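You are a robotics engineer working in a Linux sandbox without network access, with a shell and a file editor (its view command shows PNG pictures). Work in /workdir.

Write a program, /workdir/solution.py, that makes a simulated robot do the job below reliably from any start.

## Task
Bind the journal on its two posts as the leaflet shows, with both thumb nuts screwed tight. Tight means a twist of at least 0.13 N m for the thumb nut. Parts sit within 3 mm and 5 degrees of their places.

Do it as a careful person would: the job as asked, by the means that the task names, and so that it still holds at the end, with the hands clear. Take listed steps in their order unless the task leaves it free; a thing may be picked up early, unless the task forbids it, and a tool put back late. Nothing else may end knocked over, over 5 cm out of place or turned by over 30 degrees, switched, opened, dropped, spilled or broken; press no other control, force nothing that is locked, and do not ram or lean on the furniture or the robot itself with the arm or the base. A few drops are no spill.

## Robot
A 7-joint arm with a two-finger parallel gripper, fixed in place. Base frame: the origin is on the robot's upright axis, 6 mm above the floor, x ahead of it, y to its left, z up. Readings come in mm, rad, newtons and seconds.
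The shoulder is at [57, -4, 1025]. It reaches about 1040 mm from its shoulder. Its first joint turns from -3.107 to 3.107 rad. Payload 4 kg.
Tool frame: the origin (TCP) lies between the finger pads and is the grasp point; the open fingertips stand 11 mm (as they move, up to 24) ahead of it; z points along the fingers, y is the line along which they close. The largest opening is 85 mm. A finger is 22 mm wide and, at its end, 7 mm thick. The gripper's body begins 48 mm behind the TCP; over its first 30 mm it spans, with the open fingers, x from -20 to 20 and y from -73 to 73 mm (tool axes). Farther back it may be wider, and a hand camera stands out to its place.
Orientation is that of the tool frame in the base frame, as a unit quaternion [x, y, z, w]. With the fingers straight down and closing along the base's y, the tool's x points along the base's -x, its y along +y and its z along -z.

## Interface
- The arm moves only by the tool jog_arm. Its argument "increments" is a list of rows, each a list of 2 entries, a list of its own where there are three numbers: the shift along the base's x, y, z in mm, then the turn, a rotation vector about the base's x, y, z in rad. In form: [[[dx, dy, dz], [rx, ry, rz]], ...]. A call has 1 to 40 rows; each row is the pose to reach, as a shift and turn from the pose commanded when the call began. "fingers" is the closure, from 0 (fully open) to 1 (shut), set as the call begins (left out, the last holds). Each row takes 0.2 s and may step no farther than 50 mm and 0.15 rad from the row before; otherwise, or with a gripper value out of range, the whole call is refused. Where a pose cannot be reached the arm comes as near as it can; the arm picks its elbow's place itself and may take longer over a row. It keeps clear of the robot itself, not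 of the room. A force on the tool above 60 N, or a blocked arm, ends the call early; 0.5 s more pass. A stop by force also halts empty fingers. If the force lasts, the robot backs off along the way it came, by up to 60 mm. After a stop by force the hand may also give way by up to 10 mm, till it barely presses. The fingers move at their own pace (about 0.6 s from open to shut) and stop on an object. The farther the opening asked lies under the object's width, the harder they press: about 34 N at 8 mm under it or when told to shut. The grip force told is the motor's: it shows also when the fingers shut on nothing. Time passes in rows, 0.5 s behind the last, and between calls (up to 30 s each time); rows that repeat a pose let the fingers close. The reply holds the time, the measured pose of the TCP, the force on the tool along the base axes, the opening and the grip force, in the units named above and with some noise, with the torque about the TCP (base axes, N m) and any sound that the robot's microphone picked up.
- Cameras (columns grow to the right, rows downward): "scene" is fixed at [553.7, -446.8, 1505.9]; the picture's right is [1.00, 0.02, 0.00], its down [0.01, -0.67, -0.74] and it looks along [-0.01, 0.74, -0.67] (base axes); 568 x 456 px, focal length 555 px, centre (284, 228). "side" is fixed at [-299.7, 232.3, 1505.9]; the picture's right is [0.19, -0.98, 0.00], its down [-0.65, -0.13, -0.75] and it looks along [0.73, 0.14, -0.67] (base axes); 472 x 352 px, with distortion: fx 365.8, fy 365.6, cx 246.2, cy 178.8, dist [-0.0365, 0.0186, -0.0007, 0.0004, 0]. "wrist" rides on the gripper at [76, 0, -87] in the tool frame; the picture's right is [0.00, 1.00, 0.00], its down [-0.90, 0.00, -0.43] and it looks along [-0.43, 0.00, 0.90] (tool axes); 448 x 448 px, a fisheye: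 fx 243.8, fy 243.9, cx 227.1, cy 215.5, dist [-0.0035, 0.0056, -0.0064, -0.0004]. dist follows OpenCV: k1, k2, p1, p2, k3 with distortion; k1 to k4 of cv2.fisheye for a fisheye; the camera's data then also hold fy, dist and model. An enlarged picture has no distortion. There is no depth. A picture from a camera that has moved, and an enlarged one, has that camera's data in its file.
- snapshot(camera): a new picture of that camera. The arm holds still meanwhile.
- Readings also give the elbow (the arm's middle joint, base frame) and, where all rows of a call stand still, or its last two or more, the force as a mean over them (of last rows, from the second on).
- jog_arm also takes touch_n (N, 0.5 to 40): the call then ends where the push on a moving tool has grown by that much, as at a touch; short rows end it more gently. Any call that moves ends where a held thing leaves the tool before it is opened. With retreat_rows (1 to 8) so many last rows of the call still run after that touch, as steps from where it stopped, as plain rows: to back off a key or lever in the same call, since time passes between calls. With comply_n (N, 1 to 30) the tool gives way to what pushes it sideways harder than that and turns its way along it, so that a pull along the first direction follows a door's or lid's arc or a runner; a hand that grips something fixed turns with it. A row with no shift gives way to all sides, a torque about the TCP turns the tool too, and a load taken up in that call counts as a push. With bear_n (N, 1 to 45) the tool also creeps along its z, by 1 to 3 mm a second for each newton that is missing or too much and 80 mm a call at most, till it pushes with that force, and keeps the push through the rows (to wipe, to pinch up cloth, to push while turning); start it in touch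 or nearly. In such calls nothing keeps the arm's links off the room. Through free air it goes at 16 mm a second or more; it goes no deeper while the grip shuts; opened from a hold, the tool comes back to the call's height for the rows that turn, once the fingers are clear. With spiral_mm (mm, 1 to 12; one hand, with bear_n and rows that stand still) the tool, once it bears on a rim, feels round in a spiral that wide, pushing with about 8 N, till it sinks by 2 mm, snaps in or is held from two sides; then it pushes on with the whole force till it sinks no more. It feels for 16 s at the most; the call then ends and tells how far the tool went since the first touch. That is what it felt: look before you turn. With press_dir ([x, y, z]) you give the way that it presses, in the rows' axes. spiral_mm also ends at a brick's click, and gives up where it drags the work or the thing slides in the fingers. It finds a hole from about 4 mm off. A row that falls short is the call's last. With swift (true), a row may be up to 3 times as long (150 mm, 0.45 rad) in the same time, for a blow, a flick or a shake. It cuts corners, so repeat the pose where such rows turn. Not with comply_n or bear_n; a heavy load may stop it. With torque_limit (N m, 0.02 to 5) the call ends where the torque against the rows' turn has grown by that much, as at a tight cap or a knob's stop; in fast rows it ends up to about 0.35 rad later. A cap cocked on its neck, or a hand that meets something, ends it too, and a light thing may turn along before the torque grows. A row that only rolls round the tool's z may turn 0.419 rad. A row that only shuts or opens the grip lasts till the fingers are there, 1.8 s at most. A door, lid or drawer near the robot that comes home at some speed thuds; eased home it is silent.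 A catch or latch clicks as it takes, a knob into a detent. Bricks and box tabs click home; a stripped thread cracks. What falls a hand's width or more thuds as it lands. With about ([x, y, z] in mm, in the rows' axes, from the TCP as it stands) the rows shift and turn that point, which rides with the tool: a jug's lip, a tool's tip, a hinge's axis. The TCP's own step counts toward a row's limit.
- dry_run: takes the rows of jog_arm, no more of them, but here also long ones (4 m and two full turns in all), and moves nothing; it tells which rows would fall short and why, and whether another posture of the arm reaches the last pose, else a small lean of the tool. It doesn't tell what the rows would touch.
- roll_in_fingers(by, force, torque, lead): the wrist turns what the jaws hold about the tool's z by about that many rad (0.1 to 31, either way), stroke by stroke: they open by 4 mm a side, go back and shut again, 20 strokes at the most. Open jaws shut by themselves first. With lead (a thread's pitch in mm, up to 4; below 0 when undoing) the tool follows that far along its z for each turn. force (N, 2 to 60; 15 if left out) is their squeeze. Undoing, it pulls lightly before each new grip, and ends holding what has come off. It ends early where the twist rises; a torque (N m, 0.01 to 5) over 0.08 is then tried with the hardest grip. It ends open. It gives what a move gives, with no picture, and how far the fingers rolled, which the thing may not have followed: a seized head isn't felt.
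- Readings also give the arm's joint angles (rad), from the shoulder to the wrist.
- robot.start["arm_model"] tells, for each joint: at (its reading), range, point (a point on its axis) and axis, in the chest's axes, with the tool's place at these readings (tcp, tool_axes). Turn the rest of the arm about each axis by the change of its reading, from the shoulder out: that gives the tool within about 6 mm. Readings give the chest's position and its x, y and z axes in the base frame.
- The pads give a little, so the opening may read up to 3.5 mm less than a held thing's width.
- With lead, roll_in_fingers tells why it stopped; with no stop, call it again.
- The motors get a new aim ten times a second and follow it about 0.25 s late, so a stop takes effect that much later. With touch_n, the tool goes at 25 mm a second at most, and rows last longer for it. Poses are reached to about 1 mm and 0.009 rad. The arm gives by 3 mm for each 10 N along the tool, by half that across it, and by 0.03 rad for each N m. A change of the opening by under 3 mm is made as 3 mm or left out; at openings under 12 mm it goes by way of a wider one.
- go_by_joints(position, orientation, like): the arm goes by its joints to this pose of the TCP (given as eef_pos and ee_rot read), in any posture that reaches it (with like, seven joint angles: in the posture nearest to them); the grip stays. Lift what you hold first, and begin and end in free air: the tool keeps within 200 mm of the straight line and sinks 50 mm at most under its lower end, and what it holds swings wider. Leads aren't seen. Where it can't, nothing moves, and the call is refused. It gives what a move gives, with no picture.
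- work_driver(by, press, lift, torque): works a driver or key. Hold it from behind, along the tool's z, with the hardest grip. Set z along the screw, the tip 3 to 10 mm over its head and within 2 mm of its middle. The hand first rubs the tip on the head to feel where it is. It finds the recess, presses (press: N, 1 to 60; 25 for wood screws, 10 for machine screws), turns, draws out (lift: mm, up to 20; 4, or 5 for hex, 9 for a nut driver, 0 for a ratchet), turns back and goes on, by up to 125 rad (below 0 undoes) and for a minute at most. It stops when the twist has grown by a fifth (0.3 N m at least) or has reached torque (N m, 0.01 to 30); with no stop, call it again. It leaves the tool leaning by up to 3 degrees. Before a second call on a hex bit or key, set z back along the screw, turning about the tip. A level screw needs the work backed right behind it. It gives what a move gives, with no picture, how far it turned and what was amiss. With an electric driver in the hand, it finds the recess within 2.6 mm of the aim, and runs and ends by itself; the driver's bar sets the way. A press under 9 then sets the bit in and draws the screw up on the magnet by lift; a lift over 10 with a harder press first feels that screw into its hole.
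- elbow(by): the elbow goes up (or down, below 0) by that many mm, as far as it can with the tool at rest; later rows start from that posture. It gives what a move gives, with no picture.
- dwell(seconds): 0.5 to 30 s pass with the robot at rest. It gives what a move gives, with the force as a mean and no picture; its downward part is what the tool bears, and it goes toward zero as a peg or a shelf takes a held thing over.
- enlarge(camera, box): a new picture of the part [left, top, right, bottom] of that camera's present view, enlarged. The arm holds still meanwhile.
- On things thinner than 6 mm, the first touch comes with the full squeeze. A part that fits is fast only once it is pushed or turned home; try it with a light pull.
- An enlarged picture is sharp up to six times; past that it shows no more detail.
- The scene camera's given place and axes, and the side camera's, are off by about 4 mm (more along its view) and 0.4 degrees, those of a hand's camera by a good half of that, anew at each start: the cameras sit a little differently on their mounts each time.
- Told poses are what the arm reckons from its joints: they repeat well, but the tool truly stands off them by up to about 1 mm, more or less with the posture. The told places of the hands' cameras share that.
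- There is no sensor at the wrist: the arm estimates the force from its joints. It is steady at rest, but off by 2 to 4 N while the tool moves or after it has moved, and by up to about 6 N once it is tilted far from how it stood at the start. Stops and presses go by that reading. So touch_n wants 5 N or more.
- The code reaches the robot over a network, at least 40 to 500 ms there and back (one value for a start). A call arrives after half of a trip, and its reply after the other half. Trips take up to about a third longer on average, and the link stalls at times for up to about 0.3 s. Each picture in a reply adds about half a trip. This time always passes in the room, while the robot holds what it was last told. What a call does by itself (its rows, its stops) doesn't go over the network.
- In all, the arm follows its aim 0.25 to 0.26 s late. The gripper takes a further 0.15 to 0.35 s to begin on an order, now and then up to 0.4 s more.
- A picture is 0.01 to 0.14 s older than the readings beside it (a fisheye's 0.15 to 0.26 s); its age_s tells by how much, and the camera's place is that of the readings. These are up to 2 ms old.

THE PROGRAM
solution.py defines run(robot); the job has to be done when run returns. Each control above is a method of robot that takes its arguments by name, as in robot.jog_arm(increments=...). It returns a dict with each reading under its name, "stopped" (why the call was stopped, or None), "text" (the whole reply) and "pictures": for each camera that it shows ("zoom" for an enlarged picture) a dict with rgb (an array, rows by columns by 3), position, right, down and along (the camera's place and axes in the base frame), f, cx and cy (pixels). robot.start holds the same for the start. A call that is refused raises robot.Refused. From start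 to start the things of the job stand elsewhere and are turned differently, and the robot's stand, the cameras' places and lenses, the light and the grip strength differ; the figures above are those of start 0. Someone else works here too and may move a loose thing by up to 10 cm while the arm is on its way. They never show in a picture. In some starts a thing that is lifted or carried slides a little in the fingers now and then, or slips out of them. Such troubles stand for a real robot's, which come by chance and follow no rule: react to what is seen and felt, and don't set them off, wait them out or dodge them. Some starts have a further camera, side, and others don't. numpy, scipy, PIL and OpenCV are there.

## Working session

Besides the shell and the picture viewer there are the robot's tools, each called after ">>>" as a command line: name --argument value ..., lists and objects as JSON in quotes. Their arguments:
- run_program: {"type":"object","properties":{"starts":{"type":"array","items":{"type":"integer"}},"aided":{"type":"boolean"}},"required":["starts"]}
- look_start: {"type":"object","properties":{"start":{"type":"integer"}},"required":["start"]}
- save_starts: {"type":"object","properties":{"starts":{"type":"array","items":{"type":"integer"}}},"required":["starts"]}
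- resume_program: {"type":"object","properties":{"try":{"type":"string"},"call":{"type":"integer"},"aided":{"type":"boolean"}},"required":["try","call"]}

Start 0 reads:
time_s: 0.0
eef_pos: [419.3, 117.6, 1084.2]
ee_rot: [0.0, 1.0, 0.0, 0.0]
contact_force: [0.0, 0.0, 0.0]
moment: [0.0, 0.0, 0.0]
opening: 85.2
gripper_force: 0.0
joint angles: [-0.59, 0.435, -1.351, 1.532, 0.424, 1.513, 2.375]
elbow: [197.0, -104.1, 1408.9]
chest position: [0.0, 0.1, 1024.8]
chest axes: [[1.0, 0.0, 0.0], [0.0, 1.0, 0.0], [0.0, 0.0, 1.0]]
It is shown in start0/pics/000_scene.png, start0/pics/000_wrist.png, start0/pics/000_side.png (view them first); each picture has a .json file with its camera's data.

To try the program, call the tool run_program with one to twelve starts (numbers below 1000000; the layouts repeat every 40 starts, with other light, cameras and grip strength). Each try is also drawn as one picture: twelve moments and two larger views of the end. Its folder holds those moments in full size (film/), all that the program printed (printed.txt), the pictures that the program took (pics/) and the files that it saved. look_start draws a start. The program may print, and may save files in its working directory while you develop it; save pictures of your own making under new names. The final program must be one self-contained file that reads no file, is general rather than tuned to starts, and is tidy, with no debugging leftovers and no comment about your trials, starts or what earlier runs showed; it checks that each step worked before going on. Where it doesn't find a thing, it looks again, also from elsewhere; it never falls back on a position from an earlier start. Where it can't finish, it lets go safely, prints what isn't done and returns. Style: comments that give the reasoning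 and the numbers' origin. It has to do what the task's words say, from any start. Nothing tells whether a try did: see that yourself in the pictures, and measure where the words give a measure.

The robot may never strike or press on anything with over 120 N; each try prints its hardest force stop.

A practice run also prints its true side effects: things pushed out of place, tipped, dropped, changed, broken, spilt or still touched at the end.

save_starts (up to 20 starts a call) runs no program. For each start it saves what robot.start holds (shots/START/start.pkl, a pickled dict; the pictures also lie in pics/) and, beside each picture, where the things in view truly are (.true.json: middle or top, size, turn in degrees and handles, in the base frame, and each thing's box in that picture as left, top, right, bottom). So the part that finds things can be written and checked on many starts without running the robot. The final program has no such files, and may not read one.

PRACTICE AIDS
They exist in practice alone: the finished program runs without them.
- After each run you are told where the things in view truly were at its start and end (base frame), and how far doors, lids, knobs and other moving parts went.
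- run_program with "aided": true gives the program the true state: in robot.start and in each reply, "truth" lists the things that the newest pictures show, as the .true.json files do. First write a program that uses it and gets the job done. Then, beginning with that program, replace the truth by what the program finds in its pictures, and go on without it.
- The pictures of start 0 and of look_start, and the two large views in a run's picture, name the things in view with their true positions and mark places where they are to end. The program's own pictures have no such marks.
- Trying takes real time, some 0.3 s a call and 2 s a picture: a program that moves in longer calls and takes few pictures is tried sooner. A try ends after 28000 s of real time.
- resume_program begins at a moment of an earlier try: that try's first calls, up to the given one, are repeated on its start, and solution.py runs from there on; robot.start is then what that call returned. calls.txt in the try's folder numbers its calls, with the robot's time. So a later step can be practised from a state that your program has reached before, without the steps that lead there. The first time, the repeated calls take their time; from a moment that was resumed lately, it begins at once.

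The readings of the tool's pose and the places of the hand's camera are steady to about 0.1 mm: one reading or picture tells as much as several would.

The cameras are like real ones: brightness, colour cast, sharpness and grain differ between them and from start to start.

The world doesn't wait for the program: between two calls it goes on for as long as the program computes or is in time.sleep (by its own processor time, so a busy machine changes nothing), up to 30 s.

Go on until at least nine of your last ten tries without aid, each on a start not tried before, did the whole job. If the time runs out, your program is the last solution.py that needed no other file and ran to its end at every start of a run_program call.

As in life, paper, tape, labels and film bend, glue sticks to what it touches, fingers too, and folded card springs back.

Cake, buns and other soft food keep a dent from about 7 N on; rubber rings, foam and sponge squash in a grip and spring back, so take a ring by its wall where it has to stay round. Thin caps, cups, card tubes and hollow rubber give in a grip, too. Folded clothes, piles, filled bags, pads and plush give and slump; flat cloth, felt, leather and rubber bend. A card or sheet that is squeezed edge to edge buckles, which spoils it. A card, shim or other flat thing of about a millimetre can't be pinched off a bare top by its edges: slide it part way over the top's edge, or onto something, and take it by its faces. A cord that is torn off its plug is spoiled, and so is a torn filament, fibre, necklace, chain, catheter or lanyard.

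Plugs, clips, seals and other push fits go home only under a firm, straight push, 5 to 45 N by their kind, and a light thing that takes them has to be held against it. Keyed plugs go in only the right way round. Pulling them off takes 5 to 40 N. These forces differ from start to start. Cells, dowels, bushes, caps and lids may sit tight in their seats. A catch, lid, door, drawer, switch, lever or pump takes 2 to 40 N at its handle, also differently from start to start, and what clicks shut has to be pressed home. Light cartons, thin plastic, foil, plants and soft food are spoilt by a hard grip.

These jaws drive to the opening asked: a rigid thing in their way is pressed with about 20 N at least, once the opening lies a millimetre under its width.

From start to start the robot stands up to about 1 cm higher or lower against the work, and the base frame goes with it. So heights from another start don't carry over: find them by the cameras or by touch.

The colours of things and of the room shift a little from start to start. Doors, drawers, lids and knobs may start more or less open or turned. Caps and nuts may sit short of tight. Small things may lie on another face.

```bash
cd /workdir && ls -laR . | head -50 && for f in start0/pics/*.json; do echo $f; cat $f; echo; done; nproc; python3 -V
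```

```text
.:
total 16
drwxr-xr-x  4 agent agent 4096 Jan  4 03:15 .
drwxr-xr-x 22 root  root  4096 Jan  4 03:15 ..
drwxr-xr-x  2 agent agent 4096 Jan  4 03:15 pics
drwxr-xr-x  3 agent agent 4096 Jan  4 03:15 start0

./pics:
total 8
drwxr-xr-x 2 agent agent 4096 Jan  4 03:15 .
drwxr-xr-x 4 agent agent 4096 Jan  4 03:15 ..

./start0:
total 12
drwxr-xr-x 3 agent agent 4096 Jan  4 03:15 .
drwxr-xr-x 4 agent agent 4096 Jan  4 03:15 ..
drwxr-xr-x 2 agent agent 4096 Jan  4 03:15 pics

./start0/pics:
total 1044
drwxr-xr-x 2 agent agent   4096 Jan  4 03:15 .
drwxr-xr-x 3 agent agent   4096 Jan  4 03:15 ..
-rw-r--r-- 1 agent agent    195 Jan  1  1970 000_scene.json
-rw-r--r-- 1 agent agent 470125 Jan  1  1970 000_scene.png
-rw-r--r-- 1 agent agent    275 Jan  1  1970 000_side.json
-rw-r--r-- 1 agent agent 280055 Jan  1  1970 000_side.png
-rw-r--r-- 1 agent agent    271 Jan  1  1970 000_wrist.json
-rw-r--r-- 1 agent agent 291065 Jan  1  1970 000_wrist.png
start0/pics/000_scene.json
{"position": [553.7, -446.8, 1505.9], "right": [0.9999, 0.0157, 0.0], "down": [0.0106, -0.6714, -0.741], "along": [-0.0117, 0.7409, -0.6715], "f": 555.0, "cx": 284.0, "cy": 228.0, "age_s": 0.035}
start0/pics/000_side.json
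{"position": [-299.7, 232.3, 1505.9], "right": [0.1932, -0.9812, 0.0], "down": [-0.6543, -0.1288, -0.7452], "along": [0.7311, 0.144, -0.6669], "f": 365.8, "cx": 246.2, "cy": 178.8, "fy": 365.6, "dist": [-0.0365, 0.0186, -0.0007, 0.0004, 0], "model": "radial", "age_s": 0.018}
start0/pics/000_wrist.json
{"position": [343.7, 118.1, 1171.6], "right": [0.002, 1.0, 0.0004], "down": [0.9026, -0.0019, 0.4304], "along": [0.4304, -0.0005, -0.9026], "f": 243.8, "cx": 227.1, "cy": 215.5, "fy": 243.9, "dist": [-0.0035, 0.0056, -0.0064, -0.0004], "model": "fisheye", "age_s": 0.185}
2
Python 3.13.15
```

View /workdir/start0/pics/000_scene.png

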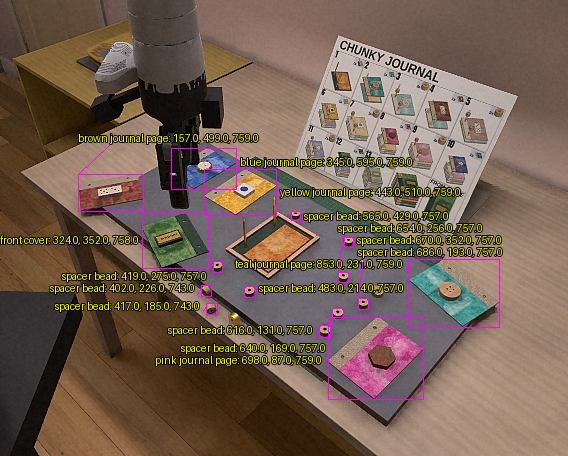

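View /workdir/start0/pics/000_wrist.png

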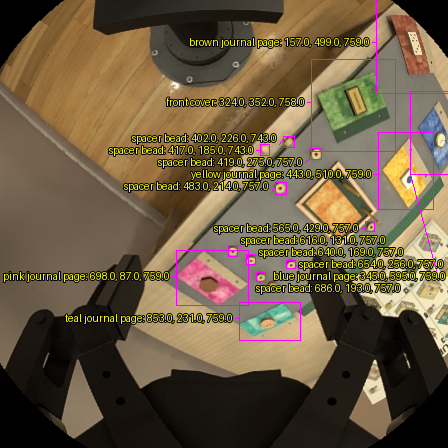

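View /workdir/start0/pics/000_side.png

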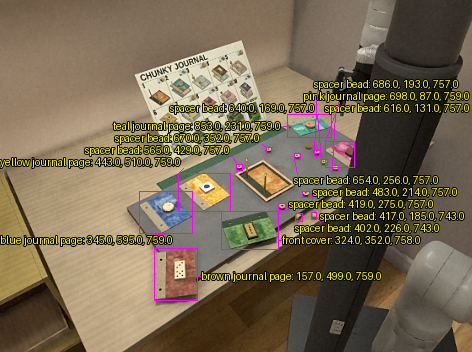

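>>> save_starts --starts '[0,1,2,3,4,5,6,7,8,9,10,11,12,13,14,15,16,17,18,19]'

```text
shots/0: start.pkl, pics/000_scene.true.json, pics/000_wrist.true.json, pics/000_side.true.json
shots/1: start.pkl, pics/000_scene.true.json, pics/000_wrist.true.json, pics/000_side.true.json
shots/2: start.pkl, pics/000_scene.true.json, pics/000_wrist.true.json, pics/000_side.true.json
shots/3: start.pkl, pics/000_scene.true.json, pics/000_wrist.true.json, pics/000_side.true.json
shots/4: start.pkl, pics/000_scene.true.json, pics/000_wrist.true.json, pics/000_side.true.json
shots/5: start.pkl, pics/000_scene.true.json, pics/000_wrist.true.json, pics/000_side.true.json
shots/6: start.pkl, pics/000_scene.true.json, pics/000_wrist.true.json, pics/000_side.true.json
shots/7: start.pkl, pics/000_scene.true.json, pics/000_wrist.true.json, pics/000_side.true.json
shots/8: start.pkl, pics/000_scene.true.json, pics/000_wrist.true.json, pics/000_side.true.json
shots/9: start.pkl, pics/000_scene.true.json, pics/000_wrist.true.json, pics/000_side.true.json
shots/10: start.pkl, pics/000_scene.true.json, pics/000_wrist.true.json, pics/000_side.true.json
shots/11: start.pkl, pics/000_scene.true.json, pics/000_wrist.true.json, pics/000_side.true.json
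shots/12: start.pkl, pics/000_scene.true.json, pics/000_wrist.true.json, pics/000_side.true.json
shots/13: start.pkl, pics/000_scene.true.json, pics/000_wrist.true.json, pics/000_side.true.json
shots/14: start.pkl, pics/000_scene.true.json, pics/000_wrist.true.json, pics/000_side.true.json
shots/15: start.pkl, pics/000_scene.true.json, pics/000_wrist.true.json, pics/000_side.true.json
shots/16: start.pkl, pics/000_scene.true.json, pics/000_wrist.true.json, pics/000_side.true.json
shots/17: start.pkl, pics/000_scene.true.json, pics/000_wrist.true.json, pics/000_side.true.json
shots/18: start.pkl, pics/000_scene.true.json, pics/000_wrist.true.json, pics/000_side.true.json
shots/19: start.pkl, pics/000_scene.true.json, pics/000_wrist.true.json, pics/000_side.true.json
```

```bash
cd /workdir && ls -R shots | head -40; cat shots/0/pics/*scene*.true.json
```

```text
shots:
0
1
10
11
12
13
14
15
16
17
18
19
2
3
4
5
6
7
8
9

shots/0:
pics
start.pkl

shots/0/pics:
000_scene.json
000_scene.png
000_scene.true.json
000_side.json
000_side.png
000_side.true.json
000_wrist.json
000_wrist.png
000_wrist.true.json

shots/1:
pics
start.pkl
{"time_s": 0.0, "things": [{"name": "teal journal page", "centre": [853.0, 231.0, 759.0], "size": [95.0, 130.0, 13.0], "yaw": -144.0, "tilt": 0, "foot_top_z": [752.0, 765.0], "box": [409, 259, 499, 327]}, {"name": "spacer bead", "centre": [419.0, 275.0, 757.0], "size": [18.0, 17.0, 10.0], "yaw": 178.0, "tilt": 0, "foot_top_z": [752.0, 762.0], "box": [213, 261, 222, 272]}, {"name": "spacer bead", "centre": [417.0, 185.0, 743.0], "size": [18.0, 17.0, 10.0], "yaw": -164.0, "tilt": 90, "foot_top_z": [732.0, 754.0], "box": [206, 303, 217, 314]}, {"name": "brown journal page", "centre": [157.0, 499.0, 759.0], "size": [95.0, 130.0, 13.0], "yaw": -70.0, "tilt":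 0, "foot_top_z": [752.0, 765.0], "box": [78, 174, 143, 211]}, {"name": "spacer bead", "centre": [483.0, 214.0, 757.0], "size": [18.0, 17.0, 10.0], "yaw": -166.0, "tilt": 0, "foot_top_z": [752.0, 762.0], "box": [244, 286, 255, 297]}, {"name": "spacer bead", "centre": [654.0, 256.0, 757.0], "size": [18.0, 17.0, 10.0], "yaw": 48.0, "tilt": 0, "foot_top_z": [752.0, 762.0], "box": [338, 272, 348, 282]}, {"name": "yellow journal page", "centre": [443.0, 510.0, 759.0], "size": [95.0, 130.0, 13.0], "yaw": -39.0, "tilt": 0, "foot_top_z": [752.0, 765.0], "box": [204, 169, 276, 215]}, {"name": "spacer bead", "centre": [616.0, 131.0, 757.0], "size": [18.0, 17.0, 10.0], "yaw": -8.0, "tilt": 0, "foot_top_z": [752.0, 762.0], "box": [319, 325, 330, 337]}, {"name": "spacer bead", "centre": [640.0, 169.0, 757.0], "size": [18.0, 17.0, 10.0], "yaw": 19.0, "tilt": 0, "foot_top_z": [752.0, 762.0], "box": [332, 308, 343, 319]}, {"name": "pink journal page", "centre": [698.0, 87.0, 759.0], "size": [95.0, 130.0, 13.0], "yaw": -44.0, "tilt": 0, "foot_top_z": [752.0, 765.0], "box": [328, 317, 423, 399]}, {"name": "spacer bead", "centre": [565.0, 429.0, 757.0], "size": [18.0, 17.0, 10.0], "yaw": -34.0, "tilt": 0, "foot_top_z": [752.0, 762.0], "box": [291, 211, 300, 220]}, {"name": "spacer bead", "centre": [402.0, 226.0, 743.0], "size": [18.0, 17.0, 10.0], "yaw": -41.0, "tilt": 90, "foot_top_z": [734.0, 753.0], "box": [201, 285, 211, 296]}, {"name": "blue journal page", "centre": [345.0, 595.0, 759.0], "size": [95.0, 130.0, 13.0], "yaw": -40.0, "tilt": 0, "foot_top_z": [752.0, 765.0], "box": [171, 148, 236, 189]}, {"name": "spacer bead", "centre": [686.0, 193.0, 757.0], "size": [18.0, 17.0, 10.0], "yaw": 94.0, "tilt": 0, "foot_top_z": [752.0, 762.0], "box": [358, 298, 368, 309]}, {"name": "spacer bead",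 "centre": [670.0, 352.0, 757.0], "size": [18.0, 17.0, 10.0], "yaw": 139.0, "tilt": 0, "foot_top_z": [752.0, 762.0], "box": [344, 237, 353, 247]}, {"name": "front cover", "centre": [324.0, 352.0, 758.0], "size": [95.0, 130.0, 12.0], "yaw": -151.0, "tilt": 0, "foot_top_z": [752.0, 764.0], "box": [142, 213, 209, 268]}]}
```

```bash
cd /workdir && cat > /tmp/a.py <<'E'
import pickle, json
d=pickle.load(open('shots/0/start.pkl','rb'))
for k,v in d.items():
    if k=='pictures':
        for c,p in v.items(): print(c,{a:(b if a!='rgb' else b.shape) for a,b in p.items()})
    else: print(k,v)
for s in range(20):
    seen={}
    for c in ['scene','wrist','side']:
        try: t=json.load(open(f'shots/{s}/pics/000_{c}.true.json'))
        except: continue
        for x in t['things']: seen[(x['name'],tuple(x['centre']))]=x
    print('--',s, len(seen))
    if s<6:
      for k,x in sorted(seen.items()): print('  ',x['name'],x['centre'],x['size'],x['yaw'],x['tilt'],x['foot_top_z'],{a:b for a,b in x.items() if a not in('name','centre','size','yaw','tilt','foot_top_z','box')})
E
python3 /tmp/a.py
```

```text
stopped None
text time_s: 0.0
eef_pos: [419.3, 117.6, 1084.2]
ee_rot: [0.0, 1.0, 0.0, 0.0]
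contact_force: [0.0, 0.0, 0.0]
moment: [0.0, 0.0, 0.0]
opening: 85.2
gripper_force: 0.0
joint angles: [-0.59, 0.435, -1.351, 1.532, 0.424, 1.513, 2.375]
elbow: [197.0, -104.1, 1408.9]
chest position: [0.0, 0.1, 1024.8]
chest axes: [[1.0, 0.0, 0.0], [0.0, 1.0, 0.0], [0.0, 0.0, 1.0]]
time_s 0.0
eef_pos [419.3, 117.6, 1084.2]
ee_rot [0.0, 1.0, 0.0, 0.0]
contact_force [0.0, 0.0, 0.0]
moment [0.0, 0.0, 0.0]
opening 85.2
gripper_force 0.0
joint angles [-0.59, 0.435, -1.351, 1.532, 0.424, 1.513, 2.375]
elbow [197.0, -104.1, 1408.9]
chest position [0.0, 0.1, 1024.8]
chest axes [[1.0, 0.0, 0.0], [0.0, 1.0, 0.0], [0.0, 0.0, 1.0]]
scene {'position': array([ 553.7, -446.8, 1505.9]), 'right': array([0.9999, 0.0157, 0.    ]), 'down': array([ 0.0106, -0.6714, -0.741 ]), 'along': array([-0.0117,  0.7409, -0.6715]), 'f': 555.0, 'cx': 284.0, 'cy': 228.0, 'age_s': 0.035, 'rgb': (456, 568, 3)}
wrist {'position': array([ 343.7,  118.1, 1171.6]), 'right': array([2.e-03, 1.e+00, 4.e-04]), 'down': array([ 0.9026, -0.0019,  0.4304]), 'along': array([ 4.304e-01, -5.000e-04, -9.026e-01]), 'f': 243.8, 'cx': 227.1, 'cy': 215.5, 'fy': 243.9, 'dist': array([-0.0035,  0.0056, -0.0064, -0.0004]), 'model': 'fisheye', 'age_s': 0.185, 'rgb': (448, 448, 3)}
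side {'position': array([-299.7,  232.3, 1505.9]), 'right': array([ 0.1932, -0.9812,  0.    ]), 'down': array([-0.6543, -0.1288, -0.7452]), 'along': array([ 0.7311,  0.144 , -0.6669]), 'f': 365.8, 'cx': 246.2, 'cy': 178.8, 'fy': 365.6, 'dist': array([-0.0365,  0.0186, -0.0007,  0.0004,  0.    ]), 'model': 'radial', 'age_s': 0.018, 'rgb': (352, 472, 3)}
arm_model {'at': [-0.58957, 0.43529, -1.35088, 1.53153, 0.42481, 1.5139, 2.37609], 'range': [[-3.05433, 3.05433], [-2.19911, 2.19911], [-3.05433, 3.05433], [0.03491, 2.53073], [-3.05433, 3.05433], [-2.04204, 2.04204], [-3.05433, 3.05433]], 'point': [[60.0, 0.0, -128.4], [57.0, -4.5, 0.0], [127.2, -59.1, 190.8], [197.0, -104.1, 384.1], [343.2, 44.3, 375.0], [419.4, 117.6, 369.0], [419.3, 117.8, 201.6]], 'axis': [[0.0, 0.0, 1.0], [0.556, 0.8312, 0.0], [-0.3505, 0.2345, -0.9067], [-0.6142, 0.6733, 0.4116], [-0.7202, -0.6914, 0.0564], [-0.6925, 0.7214, 0.0001], [-0.0002, -0.0004, 1.0]], 'slides': [False, False, False, False, False, False, False], 'tcp': [419.4, 117.9, 59.5], 'tool_axes': [[-1.0, 0.0005, -0.0002], [0.0005, 1.0, 0.0004], [0.0002, 0.0004, -1.0]]}
-- 0 16
   blue journal page [345.0, 595.0, 759.0] [95.0, 130.0, 13.0] -40.0 0 [752.0, 765.0] {}
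   brown journal page [157.0, 499.0, 759.0] [95.0, 130.0, 13.0] -70.0 0 [752.0, 765.0] {}
   front cover [324.0, 352.0, 758.0] [95.0, 130.0, 12.0] -151.0 0 [752.0, 764.0] {}
   pink journal page [698.0, 87.0, 759.0] [95.0, 130.0, 13.0] -44.0 0 [752.0, 765.0] {}
   spacer bead [402.0, 226.0, 743.0] [18.0, 17.0, 10.0] -41.0 90 [734.0, 753.0] {}
   spacer bead [417.0, 185.0, 743.0] [18.0, 17.0, 10.0] -164.0 90 [732.0, 754.0] {}
   spacer bead [419.0, 275.0, 757.0] [18.0, 17.0, 10.0] 178.0 0 [752.0, 762.0] {}
   spacer bead [483.0, 214.0, 757.0] [18.0, 17.0, 10.0] -166.0 0 [752.0, 762.0] {}
   spacer bead [565.0, 429.0, 757.0] [18.0, 17.0, 10.0] -34.0 0 [752.0, 762.0] {}
   spacer bead [616.0, 131.0, 757.0] [18.0, 17.0, 10.0] -8.0 0 [752.0, 762.0] {}
   spacer bead [640.0, 169.0, 757.0] [18.0, 17.0, 10.0] 19.0 0 [752.0, 762.0] {}
   spacer bead [654.0, 256.0, 757.0] [18.0, 17.0, 10.0] 48.0 0 [752.0, 762.0] {}
   spacer bead [670.0, 352.0, 757.0] [18.0, 17.0, 10.0] 139.0 0 [752.0, 762.0] {}
   spacer bead [686.0, 193.0, 757.0] [18.0, 17.0, 10.0] 94.0 0 [752.0, 762.0] {}
   teal journal page [853.0, 231.0, 759.0] [95.0, 130.0, 13.0] -144.0 0 [752.0, 765.0] {}
   yellow journal page [443.0, 510.0, 759.0] [95.0, 130.0, 13.0] -39.0 0 [752.0, 765.0] {}
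-- 1 16
   blue journal page [260.0, 719.0, 756.0] [95.0, 130.0, 13.0] -43.0 0 [750.0, 762.0] {}
   brown journal page [102.0, 597.0, 756.0] [95.0, 130.0, 13.0] -23.0 0 [750.0, 762.0] {}
   front cover [248.0, 518.0, 756.0] [95.0, 130.0, 12.0] -46.0 0 [750.0, 762.0] {}
   pink journal page [624.0, 150.0, 756.0] [95.0, 130.0, 13.0] 136.0 0 [750.0, 762.0] {}
   spacer bead [219.0, 410.0, 737.0] [18.0, 17.0, 10.0] 16.0 0 [732.0, 742.0] {}
   spacer bead [274.0, 390.0, 755.0] [18.0, 17.0, 10.0] -38.0 0 [750.0, 760.0] {}
   spacer bead [315.0, 400.0, 755.0] [18.0, 17.0, 10.0] -162.0 0 [750.0, 760.0] {}
   spacer bead [423.0, 307.0, 755.0] [18.0, 17.0, 10.0] 103.0 0 [750.0, 760.0] {}
   spacer bead [453.0, 231.0, 755.0] [18.0, 17.0, 10.0] 20.0 0 [750.0, 760.0] {}
   spacer bead [460.0, 332.0, 755.0] [18.0, 17.0, 10.0] -41.0 0 [750.0, 760.0] {}
   spacer bead [517.0, 366.0, 755.0] [18.0, 17.0, 10.0] -134.0 0 [750.0, 760.0] {}
   spacer bead [524.0, 409.0, 755.0] [18.0, 17.0, 10.0] 136.0 0 [750.0, 760.0] {}
   spacer bead [546.0, 325.0, 755.0] [18.0, 17.0, 10.0] 127.0 0 [750.0, 760.0] {}
   spacer bead [699.0, 404.0, 755.0] [18.0, 17.0, 10.0] 107.0 0 [750.0, 760.0] {}
   teal journal page [771.0, 243.0, 752.0] [95.0, 130.0, 13.0] -54.0 14 [732.0, 772.0] {}
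   yellow journal page [354.0, 629.0, 756.0] [95.0, 130.0, 13.0] -42.0 0 [750.0, 762.0] {}
-- 2 16
   blue journal page [247.0, 626.0, 762.0] [95.0, 130.0, 13.0] -47.0 0 [756.0, 769.0] {}
   brown journal page [132.0, 523.0, 762.0] [95.0, 130.0, 13.0] -50.0 0 [756.0, 769.0] {}
   front cover [194.0, 388.0, 762.0] [95.0, 130.0, 12.0] 68.0 0 [756.0, 768.0] {}
   pink journal page [598.0, 73.0, 762.0] [95.0, 130.0, 13.0] 83.0 0 [756.0, 769.0] {}
   spacer bead [293.0, 293.0, 761.0] [18.0, 17.0, 10.0] -7.0 0 [756.0, 766.0] {}
   spacer bead [378.0, 144.0, 761.0] [18.0, 17.0, 10.0] 52.0 0 [756.0, 766.0] {}
   spacer bead [403.0, 210.0, 761.0] [18.0, 17.0, 10.0] -174.0 0 [756.0, 766.0] {}
   spacer bead [439.0, 124.0, 761.0] [18.0, 17.0, 10.0] -59.0 0 [756.0, 766.0] {}
   spacer bead [441.0, 256.0, 761.0] [18.0, 17.0, 10.0] -99.0 0 [756.0, 766.0] {}
   spacer bead [466.0, 175.0, 761.0] [18.0, 17.0, 10.0] 99.0 0 [756.0, 766.0] {}
   spacer bead [486.0, 296.0, 761.0] [18.0, 17.0, 10.0] 132.0 0 [756.0, 766.0] {}
   spacer bead [538.0, 343.0, 761.0] [18.0, 17.0, 10.0] 132.0 0 [756.0, 766.0] {}
   spacer bead [545.0, 190.0, 761.0] [18.0, 17.0, 10.0] 121.0 0 [756.0, 766.0] {}
   spacer bead [645.0, 256.0, 761.0] [18.0, 17.0, 10.0] 132.0 0 [756.0, 766.0] {}
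   teal journal page [745.0, 156.0, 762.0] [95.0, 130.0, 13.0] 130.0 0 [756.0, 769.0] {}
   yellow journal page [334.0, 529.0, 762.0] [95.0, 130.0, 13.0] -46.0 0 [756.0, 769.0] {}
-- 3 16
   blue journal page [242.0, 738.0, 757.0] [95.0, 130.0, 13.0] -47.0 0 [750.0, 763.0] {}
   brown journal page [42.0, 640.0, 757.0] [95.0, 130.0, 13.0] 130.0 0 [750.0, 763.0] {}
   front cover [171.0, 516.0, 756.0] [95.0, 130.0, 12.0] -133.0 0 [750.0, 762.0] {}
   pink journal page [577.0, 106.0, 754.0] [95.0, 130.0, 13.0] -146.0 13 [732.0, 776.0] {}
   spacer bead [250.0, 445.0, 755.0] [18.0, 17.0, 10.0] 58.0 0 [750.0, 760.0] {}
   spacer bead [273.0, 419.0, 755.0] [18.0, 17.0, 10.0] 9.0 0 [750.0, 760.0] {}
   spacer bead [359.0, 233.0, 737.0] [18.0, 17.0, 10.0] -56.0 0 [732.0, 742.0] {}
   spacer bead [393.0, 268.0, 755.0] [18.0, 17.0, 10.0] -149.0 0 [750.0, 760.0] {}
   spacer bead [475.0, 335.0, 755.0] [18.0, 17.0, 10.0] -51.0 0 [750.0, 760.0] {}
   spacer bead [481.0, 408.0, 755.0] [18.0, 17.0, 10.0] 132.0 0 [750.0, 760.0] {}
   spacer bead [509.0, 236.0, 755.0] [18.0, 17.0, 10.0] 20.0 0 [750.0, 760.0] {}
   spacer bead [534.0, 455.0, 755.0] [18.0, 17.0, 10.0] 132.0 0 [750.0, 760.0] {}
   spacer bead [577.0, 315.0, 755.0] [18.0, 17.0, 10.0] 24.0 0 [750.0, 760.0] {}
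   spacer bead [644.0, 361.0, 755.0] [18.0, 17.0, 10.0] 87.0 0 [750.0, 760.0] {}
   teal journal page [712.0, 245.0, 757.0] [95.0, 130.0, 13.0] -32.0 17 [732.0, 782.0] {}
   yellow journal page [329.0, 641.0, 757.0] [95.0, 130.0, 13.0] -46.0 0 [750.0, 763.0] {}
-- 4 16
   blue journal page [357.0, 667.0, 759.0] [95.0, 130.0, 13.0] -47.0 0 [752.0, 765.0] {}
   brown journal page [226.0, 524.0, 759.0] [95.0, 130.0, 13.0] 58.0 0 [752.0, 765.0] {}
   front cover [346.0, 432.0, 758.0] [95.0, 130.0, 12.0] 119.0 0 [752.0, 764.0] {}
   pink journal page [694.0, 40.0, 757.0] [95.0, 130.0, 13.0] -29.0 14 [734.0, 779.0] {}
   spacer bead [369.0, 286.0, 739.0] [18.0, 17.0, 10.0] 159.0 0 [734.0, 744.0] {}
   spacer bead [438.0, 289.0, 757.0] [18.0, 17.0, 10.0] -124.0 0 [752.0, 762.0] {}
   spacer bead [489.0, 206.0, 757.0] [18.0, 17.0, 10.0] 20.0 0 [752.0, 762.0] {}
   spacer bead [516.0, 249.0, 757.0] [18.0, 17.0, 10.0] 175.0 0 [752.0, 762.0] {}
   spacer bead [534.0, 128.0, 757.0] [18.0, 17.0, 10.0] 115.0 0 [752.0, 762.0] {}
   spacer bead [546.0, 92.0, 739.0] [18.0, 17.0, 10.0] 110.0 0 [734.0, 744.0] {}
   spacer bead [595.0, 179.0, 757.0] [18.0, 17.0, 10.0] 16.0 0 [752.0, 762.0] {}
   spacer bead [607.0, 319.0, 757.0] [18.0, 17.0, 10.0] -44.0 0 [752.0, 762.0] {}
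   spacer bead [651.0, 387.0, 757.0] [18.0, 17.0, 10.0] 132.0 0 [752.0, 762.0] {}
   spacer bead [656.0, 232.0, 757.0] [18.0, 17.0, 10.0] 30.0 0 [752.0, 762.0] {}
   teal journal page [772.0, 206.0, 759.0] [95.0, 130.0, 13.0] 139.0 0 [752.0, 765.0] {}
   yellow journal page [444.0, 571.0, 759.0] [95.0, 130.0, 13.0] -46.0 0 [752.0, 765.0] {}
-- 5 16
   blue journal page [319.0, 639.0, 763.0] [95.0, 130.0, 13.0] -48.0 0 [756.0, 769.0] {}
   brown journal page [157.0, 580.0, 763.0] [95.0, 130.0, 13.0] -51.0 0 [756.0, 769.0] {}
   front cover [259.0, 470.0, 762.0] [95.0, 130.0, 12.0] -115.0 0 [756.0, 768.0] {}
   pink journal page [616.0, 65.0, 763.0] [95.0, 130.0, 13.0] 133.0 0 [756.0, 769.0] {}
   spacer bead [291.0, 325.0, 761.0] [18.0, 17.0, 10.0] 91.0 0 [756.0, 766.0] {}
   spacer bead [385.0, 238.0, 761.0] [18.0, 17.0, 10.0] 176.0 0 [756.0, 766.0] {}
   spacer bead [420.0, 187.0, 761.0] [18.0, 17.0, 10.0] -96.0 0 [756.0, 766.0] {}
   spacer bead [437.0, 148.0, 761.0] [18.0, 17.0, 10.0] 45.0 0 [756.0, 766.0] {}
   spacer bead [506.0, 123.0, 761.0] [18.0, 17.0, 10.0] -144.0 0 [756.0, 766.0] {}
   spacer bead [535.0, 287.0, 761.0] [18.0, 17.0, 10.0] -20.0 0 [756.0, 766.0] {}
   spacer bead [546.0, 199.0, 761.0] [18.0, 17.0, 10.0] -11.0 0 [756.0, 766.0] {}
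   spacer bead [549.0, 154.0, 761.0] [18.0, 17.0, 10.0] -75.0 0 [756.0, 766.0] {}
   spacer bead [572.0, 233.0, 761.0] [18.0, 17.0, 10.0] 61.0 0 [756.0, 766.0] {}
   spacer bead [607.0, 354.0, 761.0] [18.0, 17.0, 10.0] 131.0 0 [756.0, 766.0] {}
   teal journal page [732.0, 190.0, 763.0] [95.0, 130.0, 13.0] 36.0 0 [756.0, 769.0] {}
   yellow journal page [404.0, 542.0, 763.0] [95.0, 130.0, 13.0] -47.0 0 [756.0, 769.0] {}
-- 6 16
-- 7 16
-- 8 16
-- 9 16
-- 10 16
-- 11 16
-- 12 16
-- 13 16
-- 14 16
-- 15 16
-- 16 16
-- 17 16
-- 18 16
-- 19 16
```

```bash
cd /workdir && cat > /tmp/m.py <<'E'
import cv2, numpy as np
ims=[cv2.imread(f'shots/{s}/pics/000_scene.png') for s in range(12)]
print([i.shape for i in ims])
ims=[cv2.resize(i,(568,456)) for i in ims]
cv2.imwrite('/tmp/m1.png',np.vstack([np.hstack(ims[i*3:i*3+3]) for i in range(2)]))
cv2.imwrite('/tmp/m2.png',np.vstack([np.hstack(ims[i*3:i*3+3]) for i in range(2,4)]))
E
python3 /tmp/m.py
```

```text
[(456, 568, 3), (456, 568, 3), (456, 568, 3), (456, 568, 3), (456, 568, 3), (456, 568, 3), (456, 568, 3), (456, 568, 3), (456, 568, 3), (456, 568, 3), (456, 568, 3), (456, 568, 3)]
```

View /tmp/m1.png

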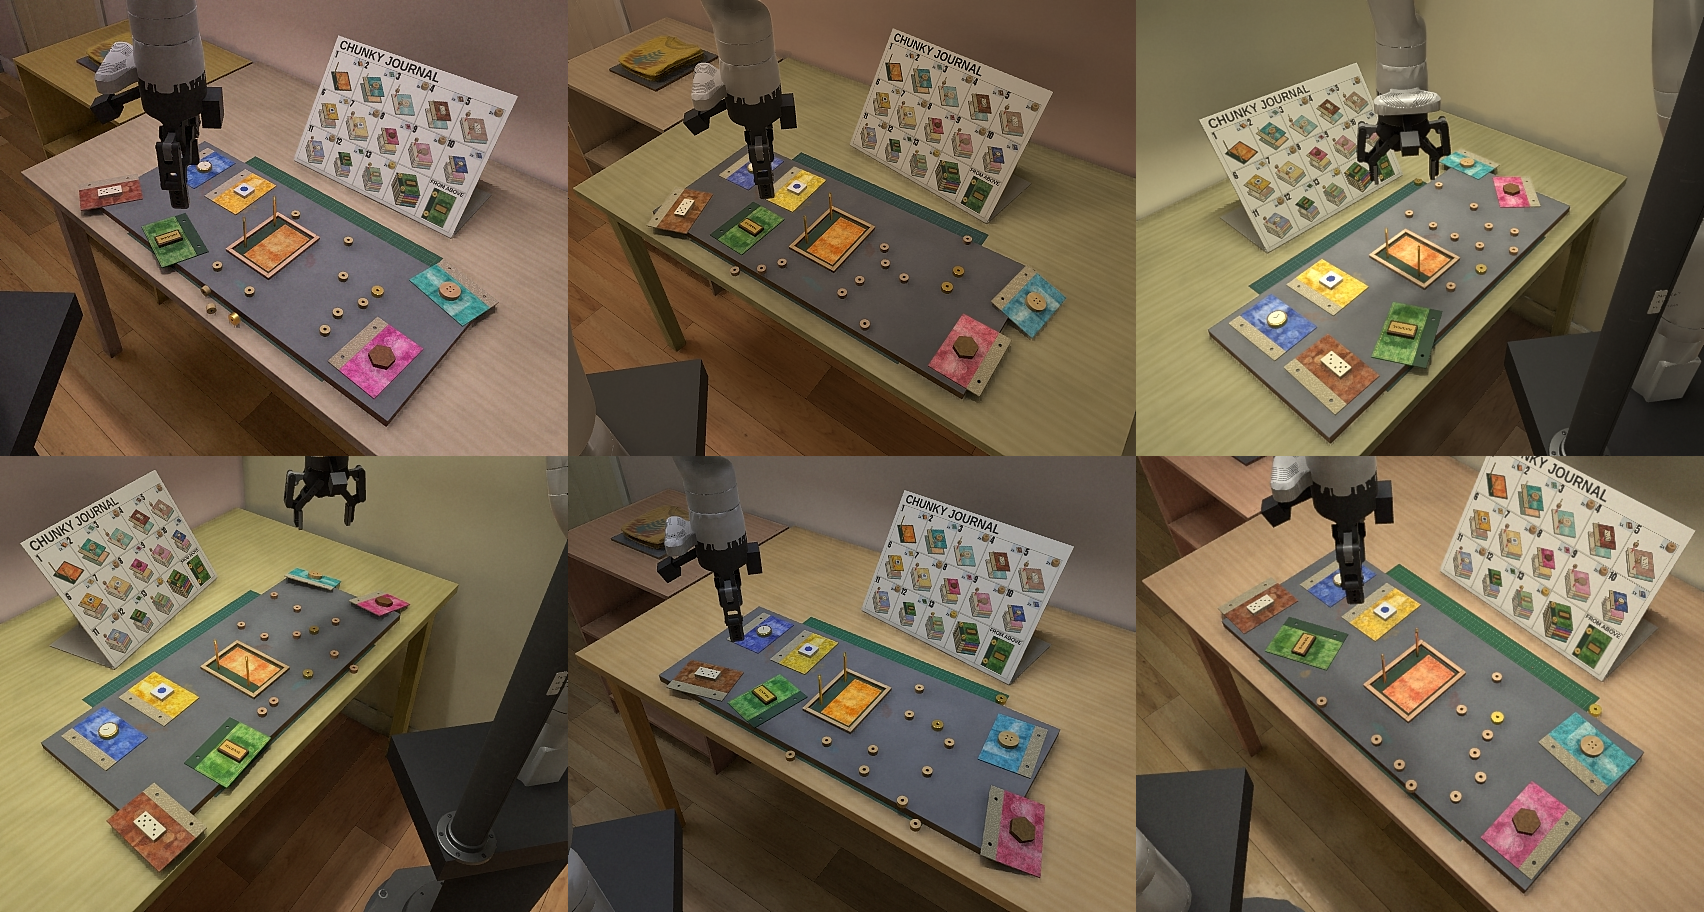

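View /tmp/m2.png

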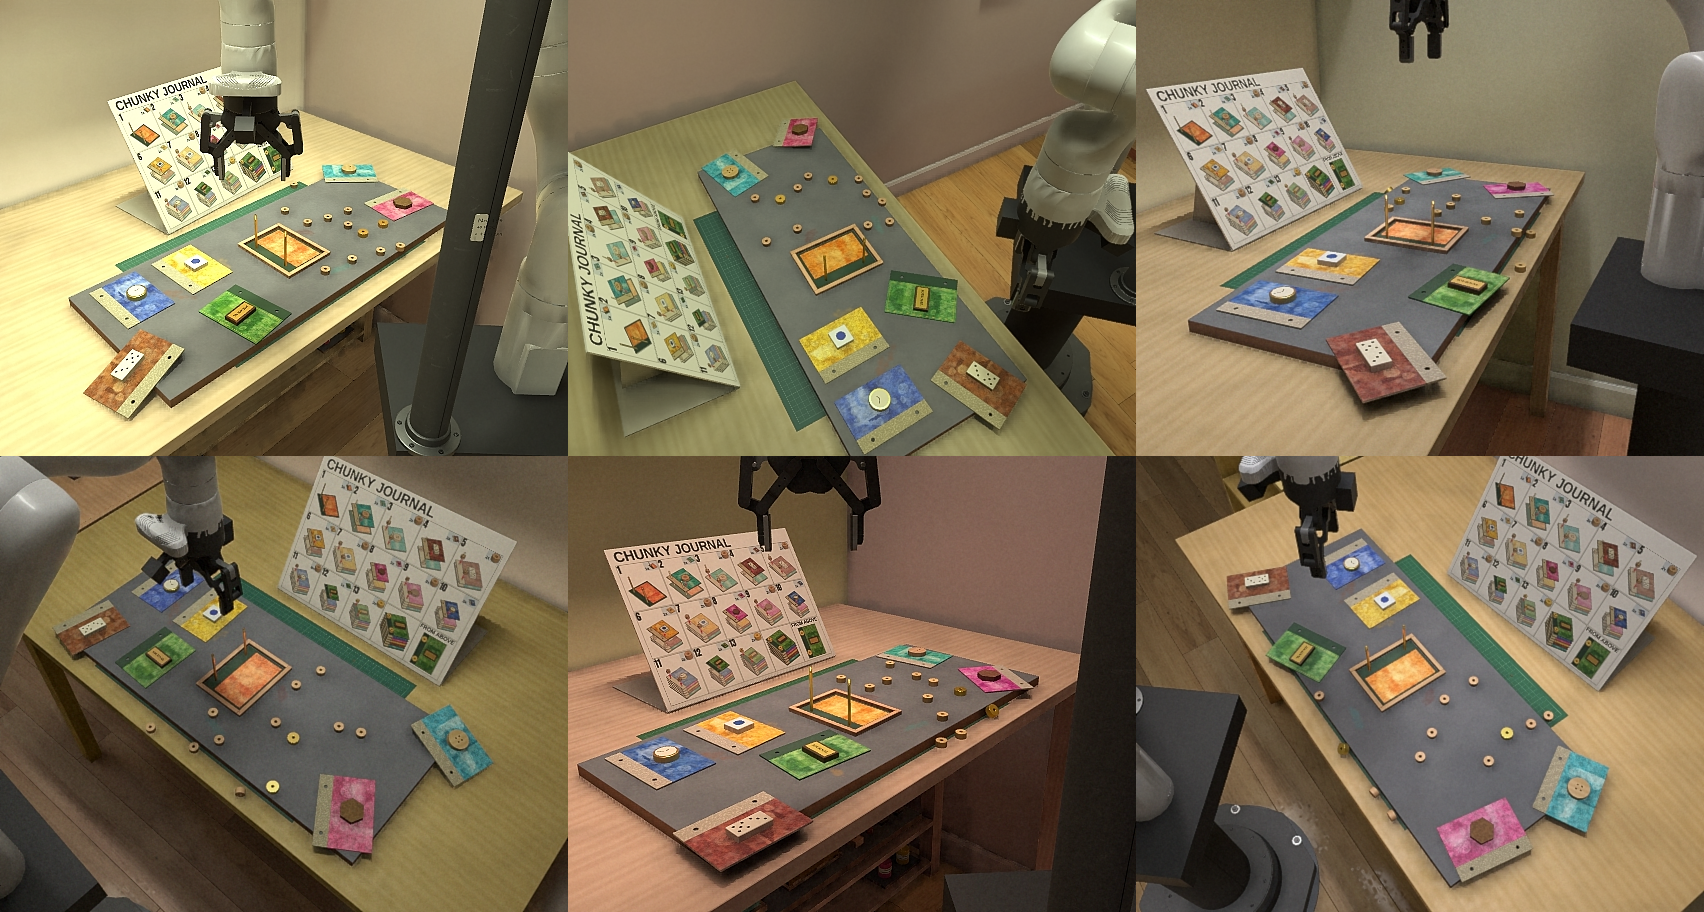

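```bash
cd /workdir && cat > solution.py <<'E'
import numpy as np, cv2
def run(robot):
    print([k for k in dir(robot) if not k.startswith('_')])
    print(robot.start.get('truth'))
    n=0
    for box in ([290,30,520,240],[320,45,410,125],[390,65,490,145],[430,85,520,165],[300,90,390,170],[360,110,450,190],[400,140,490,230],[215,185,325,285],[190,255,270,335],[310,265,400,345],[75,165,155,225],[135,205,215,275],[400,250,505,330],[320,310,430,405],[180,140,280,220]):
        r=robot.enlarge(camera='scene',box=box)
        z=r['pictures']['zoom']
        print(box,z['rgb'].shape,z['f'],z['cx'],z['cy'],r['time_s'])
    print(r['text'])
    print({k:v for k,v in r.items() if k not in('pictures','text','truth')})
E
```

```text
(no output)
```

>>> run_program --starts '[0]' --aided true

```text
start 0: the program crashed; ended at 0 s after 1 calls; force stops 0; side effects: none; picture: runs/002_start0/film.png
truly, at the start (base frame, mm): teal journal page middle [853.0, 231.0, 759.0], turned -144.0 degrees; spacer bead middle [419.0, 275.0, 757.0], turned 178.0 degrees; spacer bead middle [417.0, 185.0, 743.0], turned -164.0 degrees; brown journal page middle [157.0, 499.0, 759.0], turned -70.0 degrees; spacer bead middle [483.0, 214.0, 757.0], turned -166.0 degrees; spacer bead middle [654.0, 256.0, 757.0], turned 48.0 degrees; yellow journal page middle [443.0, 510.0, 759.0], turned -39.0 degrees; spacer bead middle [616.0, 131.0, 757.0], turned -8.0 degrees; spacer bead middle [640.0, 169.0, 757.0], turned 19.0 degrees; pink journal page middle [698.0, 87.0, 759.0], turned -44.0 degrees; spacer bead middle [565.0, 429.0, 757.0], turned -34.0 degrees; spacer bead middle [402.0, 226.0, 743.0], turned -41.0 degrees; blue journal page middle [345.0, 595.0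, 759.0], turned -40.0 degrees; spacer bead middle [686.0, 193.0, 757.0], turned 94.0 degrees; spacer bead middle [670.0, 352.0, 757.0], turned 139.0 degrees; front cover middle [324.0, 352.0, 758.0], turned -151.0 degrees
truly, at the end (base frame, mm): teal journal page middle [853.0, 231.0, 759.0], turned -144.0 degrees; spacer bead middle [419.0, 275.0, 757.0], turned 178.0 degrees; spacer bead middle [417.0, 185.0, 743.0], turned -164.0 degrees; brown journal page middle [157.0, 499.0, 759.0], turned -70.0 degrees; spacer bead middle [483.0, 214.0, 757.0], turned -166.0 degrees; spacer bead middle [654.0, 256.0, 757.0], turned 48.0 degrees; yellow journal page middle [443.0, 510.0, 759.0], turned -39.0 degrees; spacer bead middle [616.0, 131.0, 757.0], turned -8.0 degrees; spacer bead middle [640.0, 169.0, 757.0], turned 19.0 degrees; pink journal page middle [698.0, 87.0, 759.0], turned -44.0 degrees; spacer bead middle [565.0, 429.0, 757.0], turned -34.0 degrees; spacer bead middle [402.0, 226.0, 743.0], turned -41.0 degrees; blue journal page middle [345.0, 595.0, 759.0], turned -40.0 degrees; spacer bead middle [686.0, 193.0, 757.0], turned 94.0 degrees; spacer bead middle [670.0, 352.0, 757.0], turned 139.0 degrees; front cover middle [324.0, 352.0, 758.0], turned -151.0 degrees
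 'yaw': 178.0, 'tilt': 0, 'foot_top_z': [752.0, 762.0]}, {'name': 'spacer bead', 'centre': [417.0, 185.0, 743.0], 'size': [18.0, 17.0, 10.0], 'yaw': -164.0, 'tilt': 90, 'foot_top_z': [732.0, 754.0]}, {'name': 'brown journal page', 'centre': [157.0, 499.0, 759.0], 'size': [95.0, 130.0, 13.0], 'yaw': -70.0, 'tilt': 0, 'foot_top_z': [752.0, 765.0]}, {'name': 'spacer bead', 'centre': [483.0, 214.0, 757.0], 'size': [18.0, 17.0, 10.0], 'yaw': -166.0, 'tilt': 0, 'foot_top_z': [752.0, 762.0]}, {'name': 'spacer bead', 'centre': [654.0, 256.0, 757.0], 'size': [18.0, 17.0, 10.0], 'yaw': 48.0, 'tilt': 0, 'foot_top_z': [752.0, 762.0]}, {'name': 'yellow journal page', 'centre': [443.0, 510.0, 759.0], 'size': [95.0, 130.0, 13.0], 'yaw': -39.0, 'tilt': 0, 'foot_top_z': [752.0, 765.0]}, {'name': 'spacer bead', 'centre': [616.0, 131.0, 757.0], 'size': [18.0, 17.0, 10.0], 'yaw': -8.0, 'tilt': 0, 'foot_top_z': [752.0, 762.0]}, {'name': 'spacer bead', 'centre': [640.0, 169.0, 757.0], 'size': [18.0, 17.0, 10.0], 'yaw': 19.0, 'tilt': 0, 'foot_top_z': [752.0, 762.0]}, {'name': 'pink journal page', 'centre': [698.0, 87.0, 759.0], 'size': [95.0, 130.0, 13.0], 'yaw': -44.0, 'tilt': 0, 'foot_top_z': [752.0, 765.0]}, {'name': 'spacer bead', 'centre': [565.0, 429.0, 757.0], 'size': [18.0, 17.0, 10.0], 'yaw': -34.0, 'tilt': 0, 'foot_top_z': [752.0, 762.0]}, {'name': 'spacer bead', 'centre': [402.0, 226.0, 743.0], 'size': [18.0, 17.0, 10.0], 'yaw': -41.0, 'tilt': 90, 'foot_top_z': [734.0, 753.0]}, {'name': 'blue journal page', 'centre': [345.0, 595.0, 759.0], 'size': [95.0, 130.0, 13.0], 'yaw': -40.0, 'tilt': 0, 'foot_top_z': [752.0, 765.0]}, {'name': 'spacer bead', 'centre': [686.0, 193.0, 757.0], 'size': [18.0, 17.0, 10.0], 'yaw': 94.0, 'tilt': 0, 'foot_top_z': [752.0, 762.0]}, {'name': 'spacer bead',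 'centre': [670.0, 352.0, 757.0], 'size': [18.0, 17.0, 10.0], 'yaw': 139.0, 'tilt': 0, 'foot_top_z': [752.0, 762.0]}, {'name': 'front cover', 'centre': [324.0, 352.0, 758.0], 'size': [95.0, 130.0, 12.0], 'yaw': -151.0, 'tilt': 0, 'foot_top_z': [752.0, 764.0]}]
Traceback (most recent call last):
  File "solution.py", line 9, in run
    print(box,z['rgb'].shape,z['f'],z['cx'],z['cy'],r['time_s'])
                                                    ~^^^^^^^^^^
KeyError: 'time_s'
```

```bash
cd /workdir && sed -i "s/,r\['time_s'\])/)/; /robot.start.get('truth')/d" solution.py; head -c 600 runs/002_start0/printed.txt; ls -R runs
```

```text
['Refused', 'start']
[{'name': 'teal journal page', 'centre': [853.0, 231.0, 759.0], 'size': [95.0, 130.0, 13.0], 'yaw': -144.0, 'tilt': 0, 'foot_top_z': [752.0, 765.0]}, {'name': 'spacer bead', 'centre': [419.0, 275.0, 757.0], 'size': [18.0, 17.0, 10.0], 'yaw': 178.0, 'tilt': 0, 'foot_top_z': [752.0, 762.0]}, {'name': 'spacer bead', 'centre': [417.0, 185.0, 743.0], 'size': [18.0, 17.0, 10.0], 'yaw': -164.0, 'tilt': 90, 'foot_top_z': [732.0, 754.0]}, {'name': 'brown journal page', 'centre': [157.0, 499.0, 759.0], 'size': [95.0, 130.0, 13.0], 'yaw': -70.0, 'tilt': 0, 'foot_top_z': [752.0, 765.0runs:
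002_start0

runs/002_start0:
calls.txt
film
film.png
pics
printed.txt
solution.py

runs/002_start0/film:
00_0s.png
01_0s.png
02_0s.png
03_0s.png
04_0s.png
05_0s.png
06_0s.png
07_0s.png
08_0s.png
09_0s.png
10_0s.png
11_0s.png

runs/002_start0/pics:
000_scene.json
000_scene.png
000_side.json
000_side.png
000_wrist.json
000_wrist.png
001_zoom.json
001_zoom.png
```

>>> run_program --starts '[0]'

```text
start 0: the program ran to its end; ended at 6 s after 15 calls; force stops 0; side effects: none; picture: runs/003_start0/film.png
truly, at the start (base frame, mm): teal journal page middle [853.0, 231.0, 759.0], turned -144.0 degrees; spacer bead middle [419.0, 275.0, 757.0], turned 178.0 degrees; spacer bead middle [417.0, 185.0, 743.0], turned -164.0 degrees; brown journal page middle [157.0, 499.0, 759.0], turned -70.0 degrees; spacer bead middle [483.0, 214.0, 757.0], turned -166.0 degrees; spacer bead middle [654.0, 256.0, 757.0], turned 48.0 degrees; yellow journal page middle [443.0, 510.0, 759.0], turned -39.0 degrees; spacer bead middle [616.0, 131.0, 757.0], turned -8.0 degrees; spacer bead middle [640.0, 169.0, 757.0], turned 19.0 degrees; pink journal page middle [698.0, 87.0, 759.0], turned -44.0 degrees; spacer bead middle [565.0, 429.0, 757.0], turned -34.0 degrees; spacer bead middle [402.0, 226.0, 743.0], turned -41.0 degrees; blue journal page middle [345.0, 595.0, 759.0], turned -40.0 degrees; spacer bead middle [686.0, 193.0, 757.0], turned 94.0 degrees; spacer bead middle [670.0, 352.0, 757.0], turned 139.0 degrees; front cover middle [324.0, 352.0, 758.0], turned -151.0 degrees
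truly, at the end (base frame, mm): teal journal page middle [853.0, 231.0, 759.0], turned -144.0 degrees; spacer bead middle [419.0, 275.0, 757.0], turned 178.0 degrees; spacer bead middle [417.0, 185.0, 743.0], turned -164.0 degrees; brown journal page middle [157.0, 499.0, 759.0], turned -70.0 degrees; spacer bead middle [483.0, 214.0, 757.0], turned -166.0 degrees; spacer bead middle [654.0, 256.0, 757.0], turned 48.0 degrees; yellow journal page middle [443.0, 510.0, 759.0], turned -39.0 degrees; spacer bead middle [616.0, 131.0, 757.0], turned -8.0 degrees; spacer bead middle [640.0, 169.0, 757.0], turned 19.0 degrees; pink journal page middle [698.0, 87.0, 759.0], turned -44.0 degrees; spacer bead middle [565.0, 429.0, 757.0], turned -34.0 degrees; spacer bead middle [402.0, 226.0, 743.0], turned -41.0 degrees; blue journal page middle [345.0, 595.0, 759.0], turned -40.0 degrees; spacer bead middle [686.0, 193.0, 757.0], turned 94.0 degrees; spacer bead middle [670.0, 352.0, 757.0], turned 139.0 degrees; front cover middle [324.0, 352.0, 758.0], turned -151.0 degrees
['Refused', 'start']
[290, 30, 520, 240] (456, 568, 3) 1205.2 21.3 429.9
[320, 45, 410, 125] (456, 568, 3) 3163.6 -177.7 1043.1
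[390, 65, 490, 145] (456, 568, 3) 3152.5 -602.1 926.6
[430, 85, 520, 165] (456, 568, 3) 3163.6 -804.7 815.1
[300, 90, 390, 170] (456, 568, 3) 3163.6 -63.7 786.6
[360, 110, 450, 190] (456, 568, 3) 3163.6 -405.7 672.6
[400, 140, 490, 230] (456, 568, 3) 2812.1 -531.7 445.9
[215, 185, 325, 285] (456, 568, 3) 2530.9 347.8 196.1
[190, 255, 270, 335] (456, 568, 3) 3163.6 591.8 -153.9
[310, 265, 400, 345] (456, 568, 3) 3163.6 -120.7 -210.9
[75, 165, 155, 225] (456, 568, 3) 3940.6 1483.9 462.3
[135, 205, 215, 275] (456, 568, 3) 3615.5 994.1 149.8
[400, 250, 505, 330] (456, 568, 3) 3002.4 -627.5 -107.4
[320, 310, 430, 405] (456, 568, 3) 2664.1 -152.8 -393.6
[180, 140, 280, 220] (456, 568, 3) 3152.5 590.7 500.6
5.68 times; it has an f, cx and cy of its own
{'stopped': None, '5.68 times; it has an f, cx and cy of its own': ''}
```

```bash
cd /workdir && cat > mont.py <<'E'
import cv2, numpy as np, sys
def mont(files,out,cols=3,size=None):
    ims=[cv2.imread(f) if isinstance(f,str) else f for f in files]
    if size is None: size=(max(i.shape[1] for i in ims),max(i.shape[0] for i in ims))
    o=[]
    for i in ims:
        s=min(size[0]/i.shape[1],size[1]/i.shape[0])
        if s!=1: i=cv2.resize(i,None,fx=s,fy=s,interpolation=cv2.INTER_CUBIC if s>1 else cv2.INTER_AREA)
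        c=np.zeros((size[1],size[0],3),np.uint8); h=min(i.shape[0],size[1]); w=min(i.shape[1],size[0]); c[:h,:w]=i[:h,:w]; o.append(c)
    while len(o)%cols: o.append(np.zeros_like(o[0]))
    cv2.imwrite(out,np.vstack([np.hstack(o[i:i+cols]) for i in range(0,len(o),cols)]))
if __name__=='__main__':
    mont(sys.argv[3:],sys.argv[1],int(sys.argv[2]))
E
P=runs/003_start0/pics; python3 mont.py /tmp/m1.png 3 $P/00[2-7]_zoom.png; python3 mont.py /tmp/m2.png 3 $P/00[89]_zoom.png $P/01[0-4]_zoom.png $P/015_zoom.png
```

```text
(no output)
```

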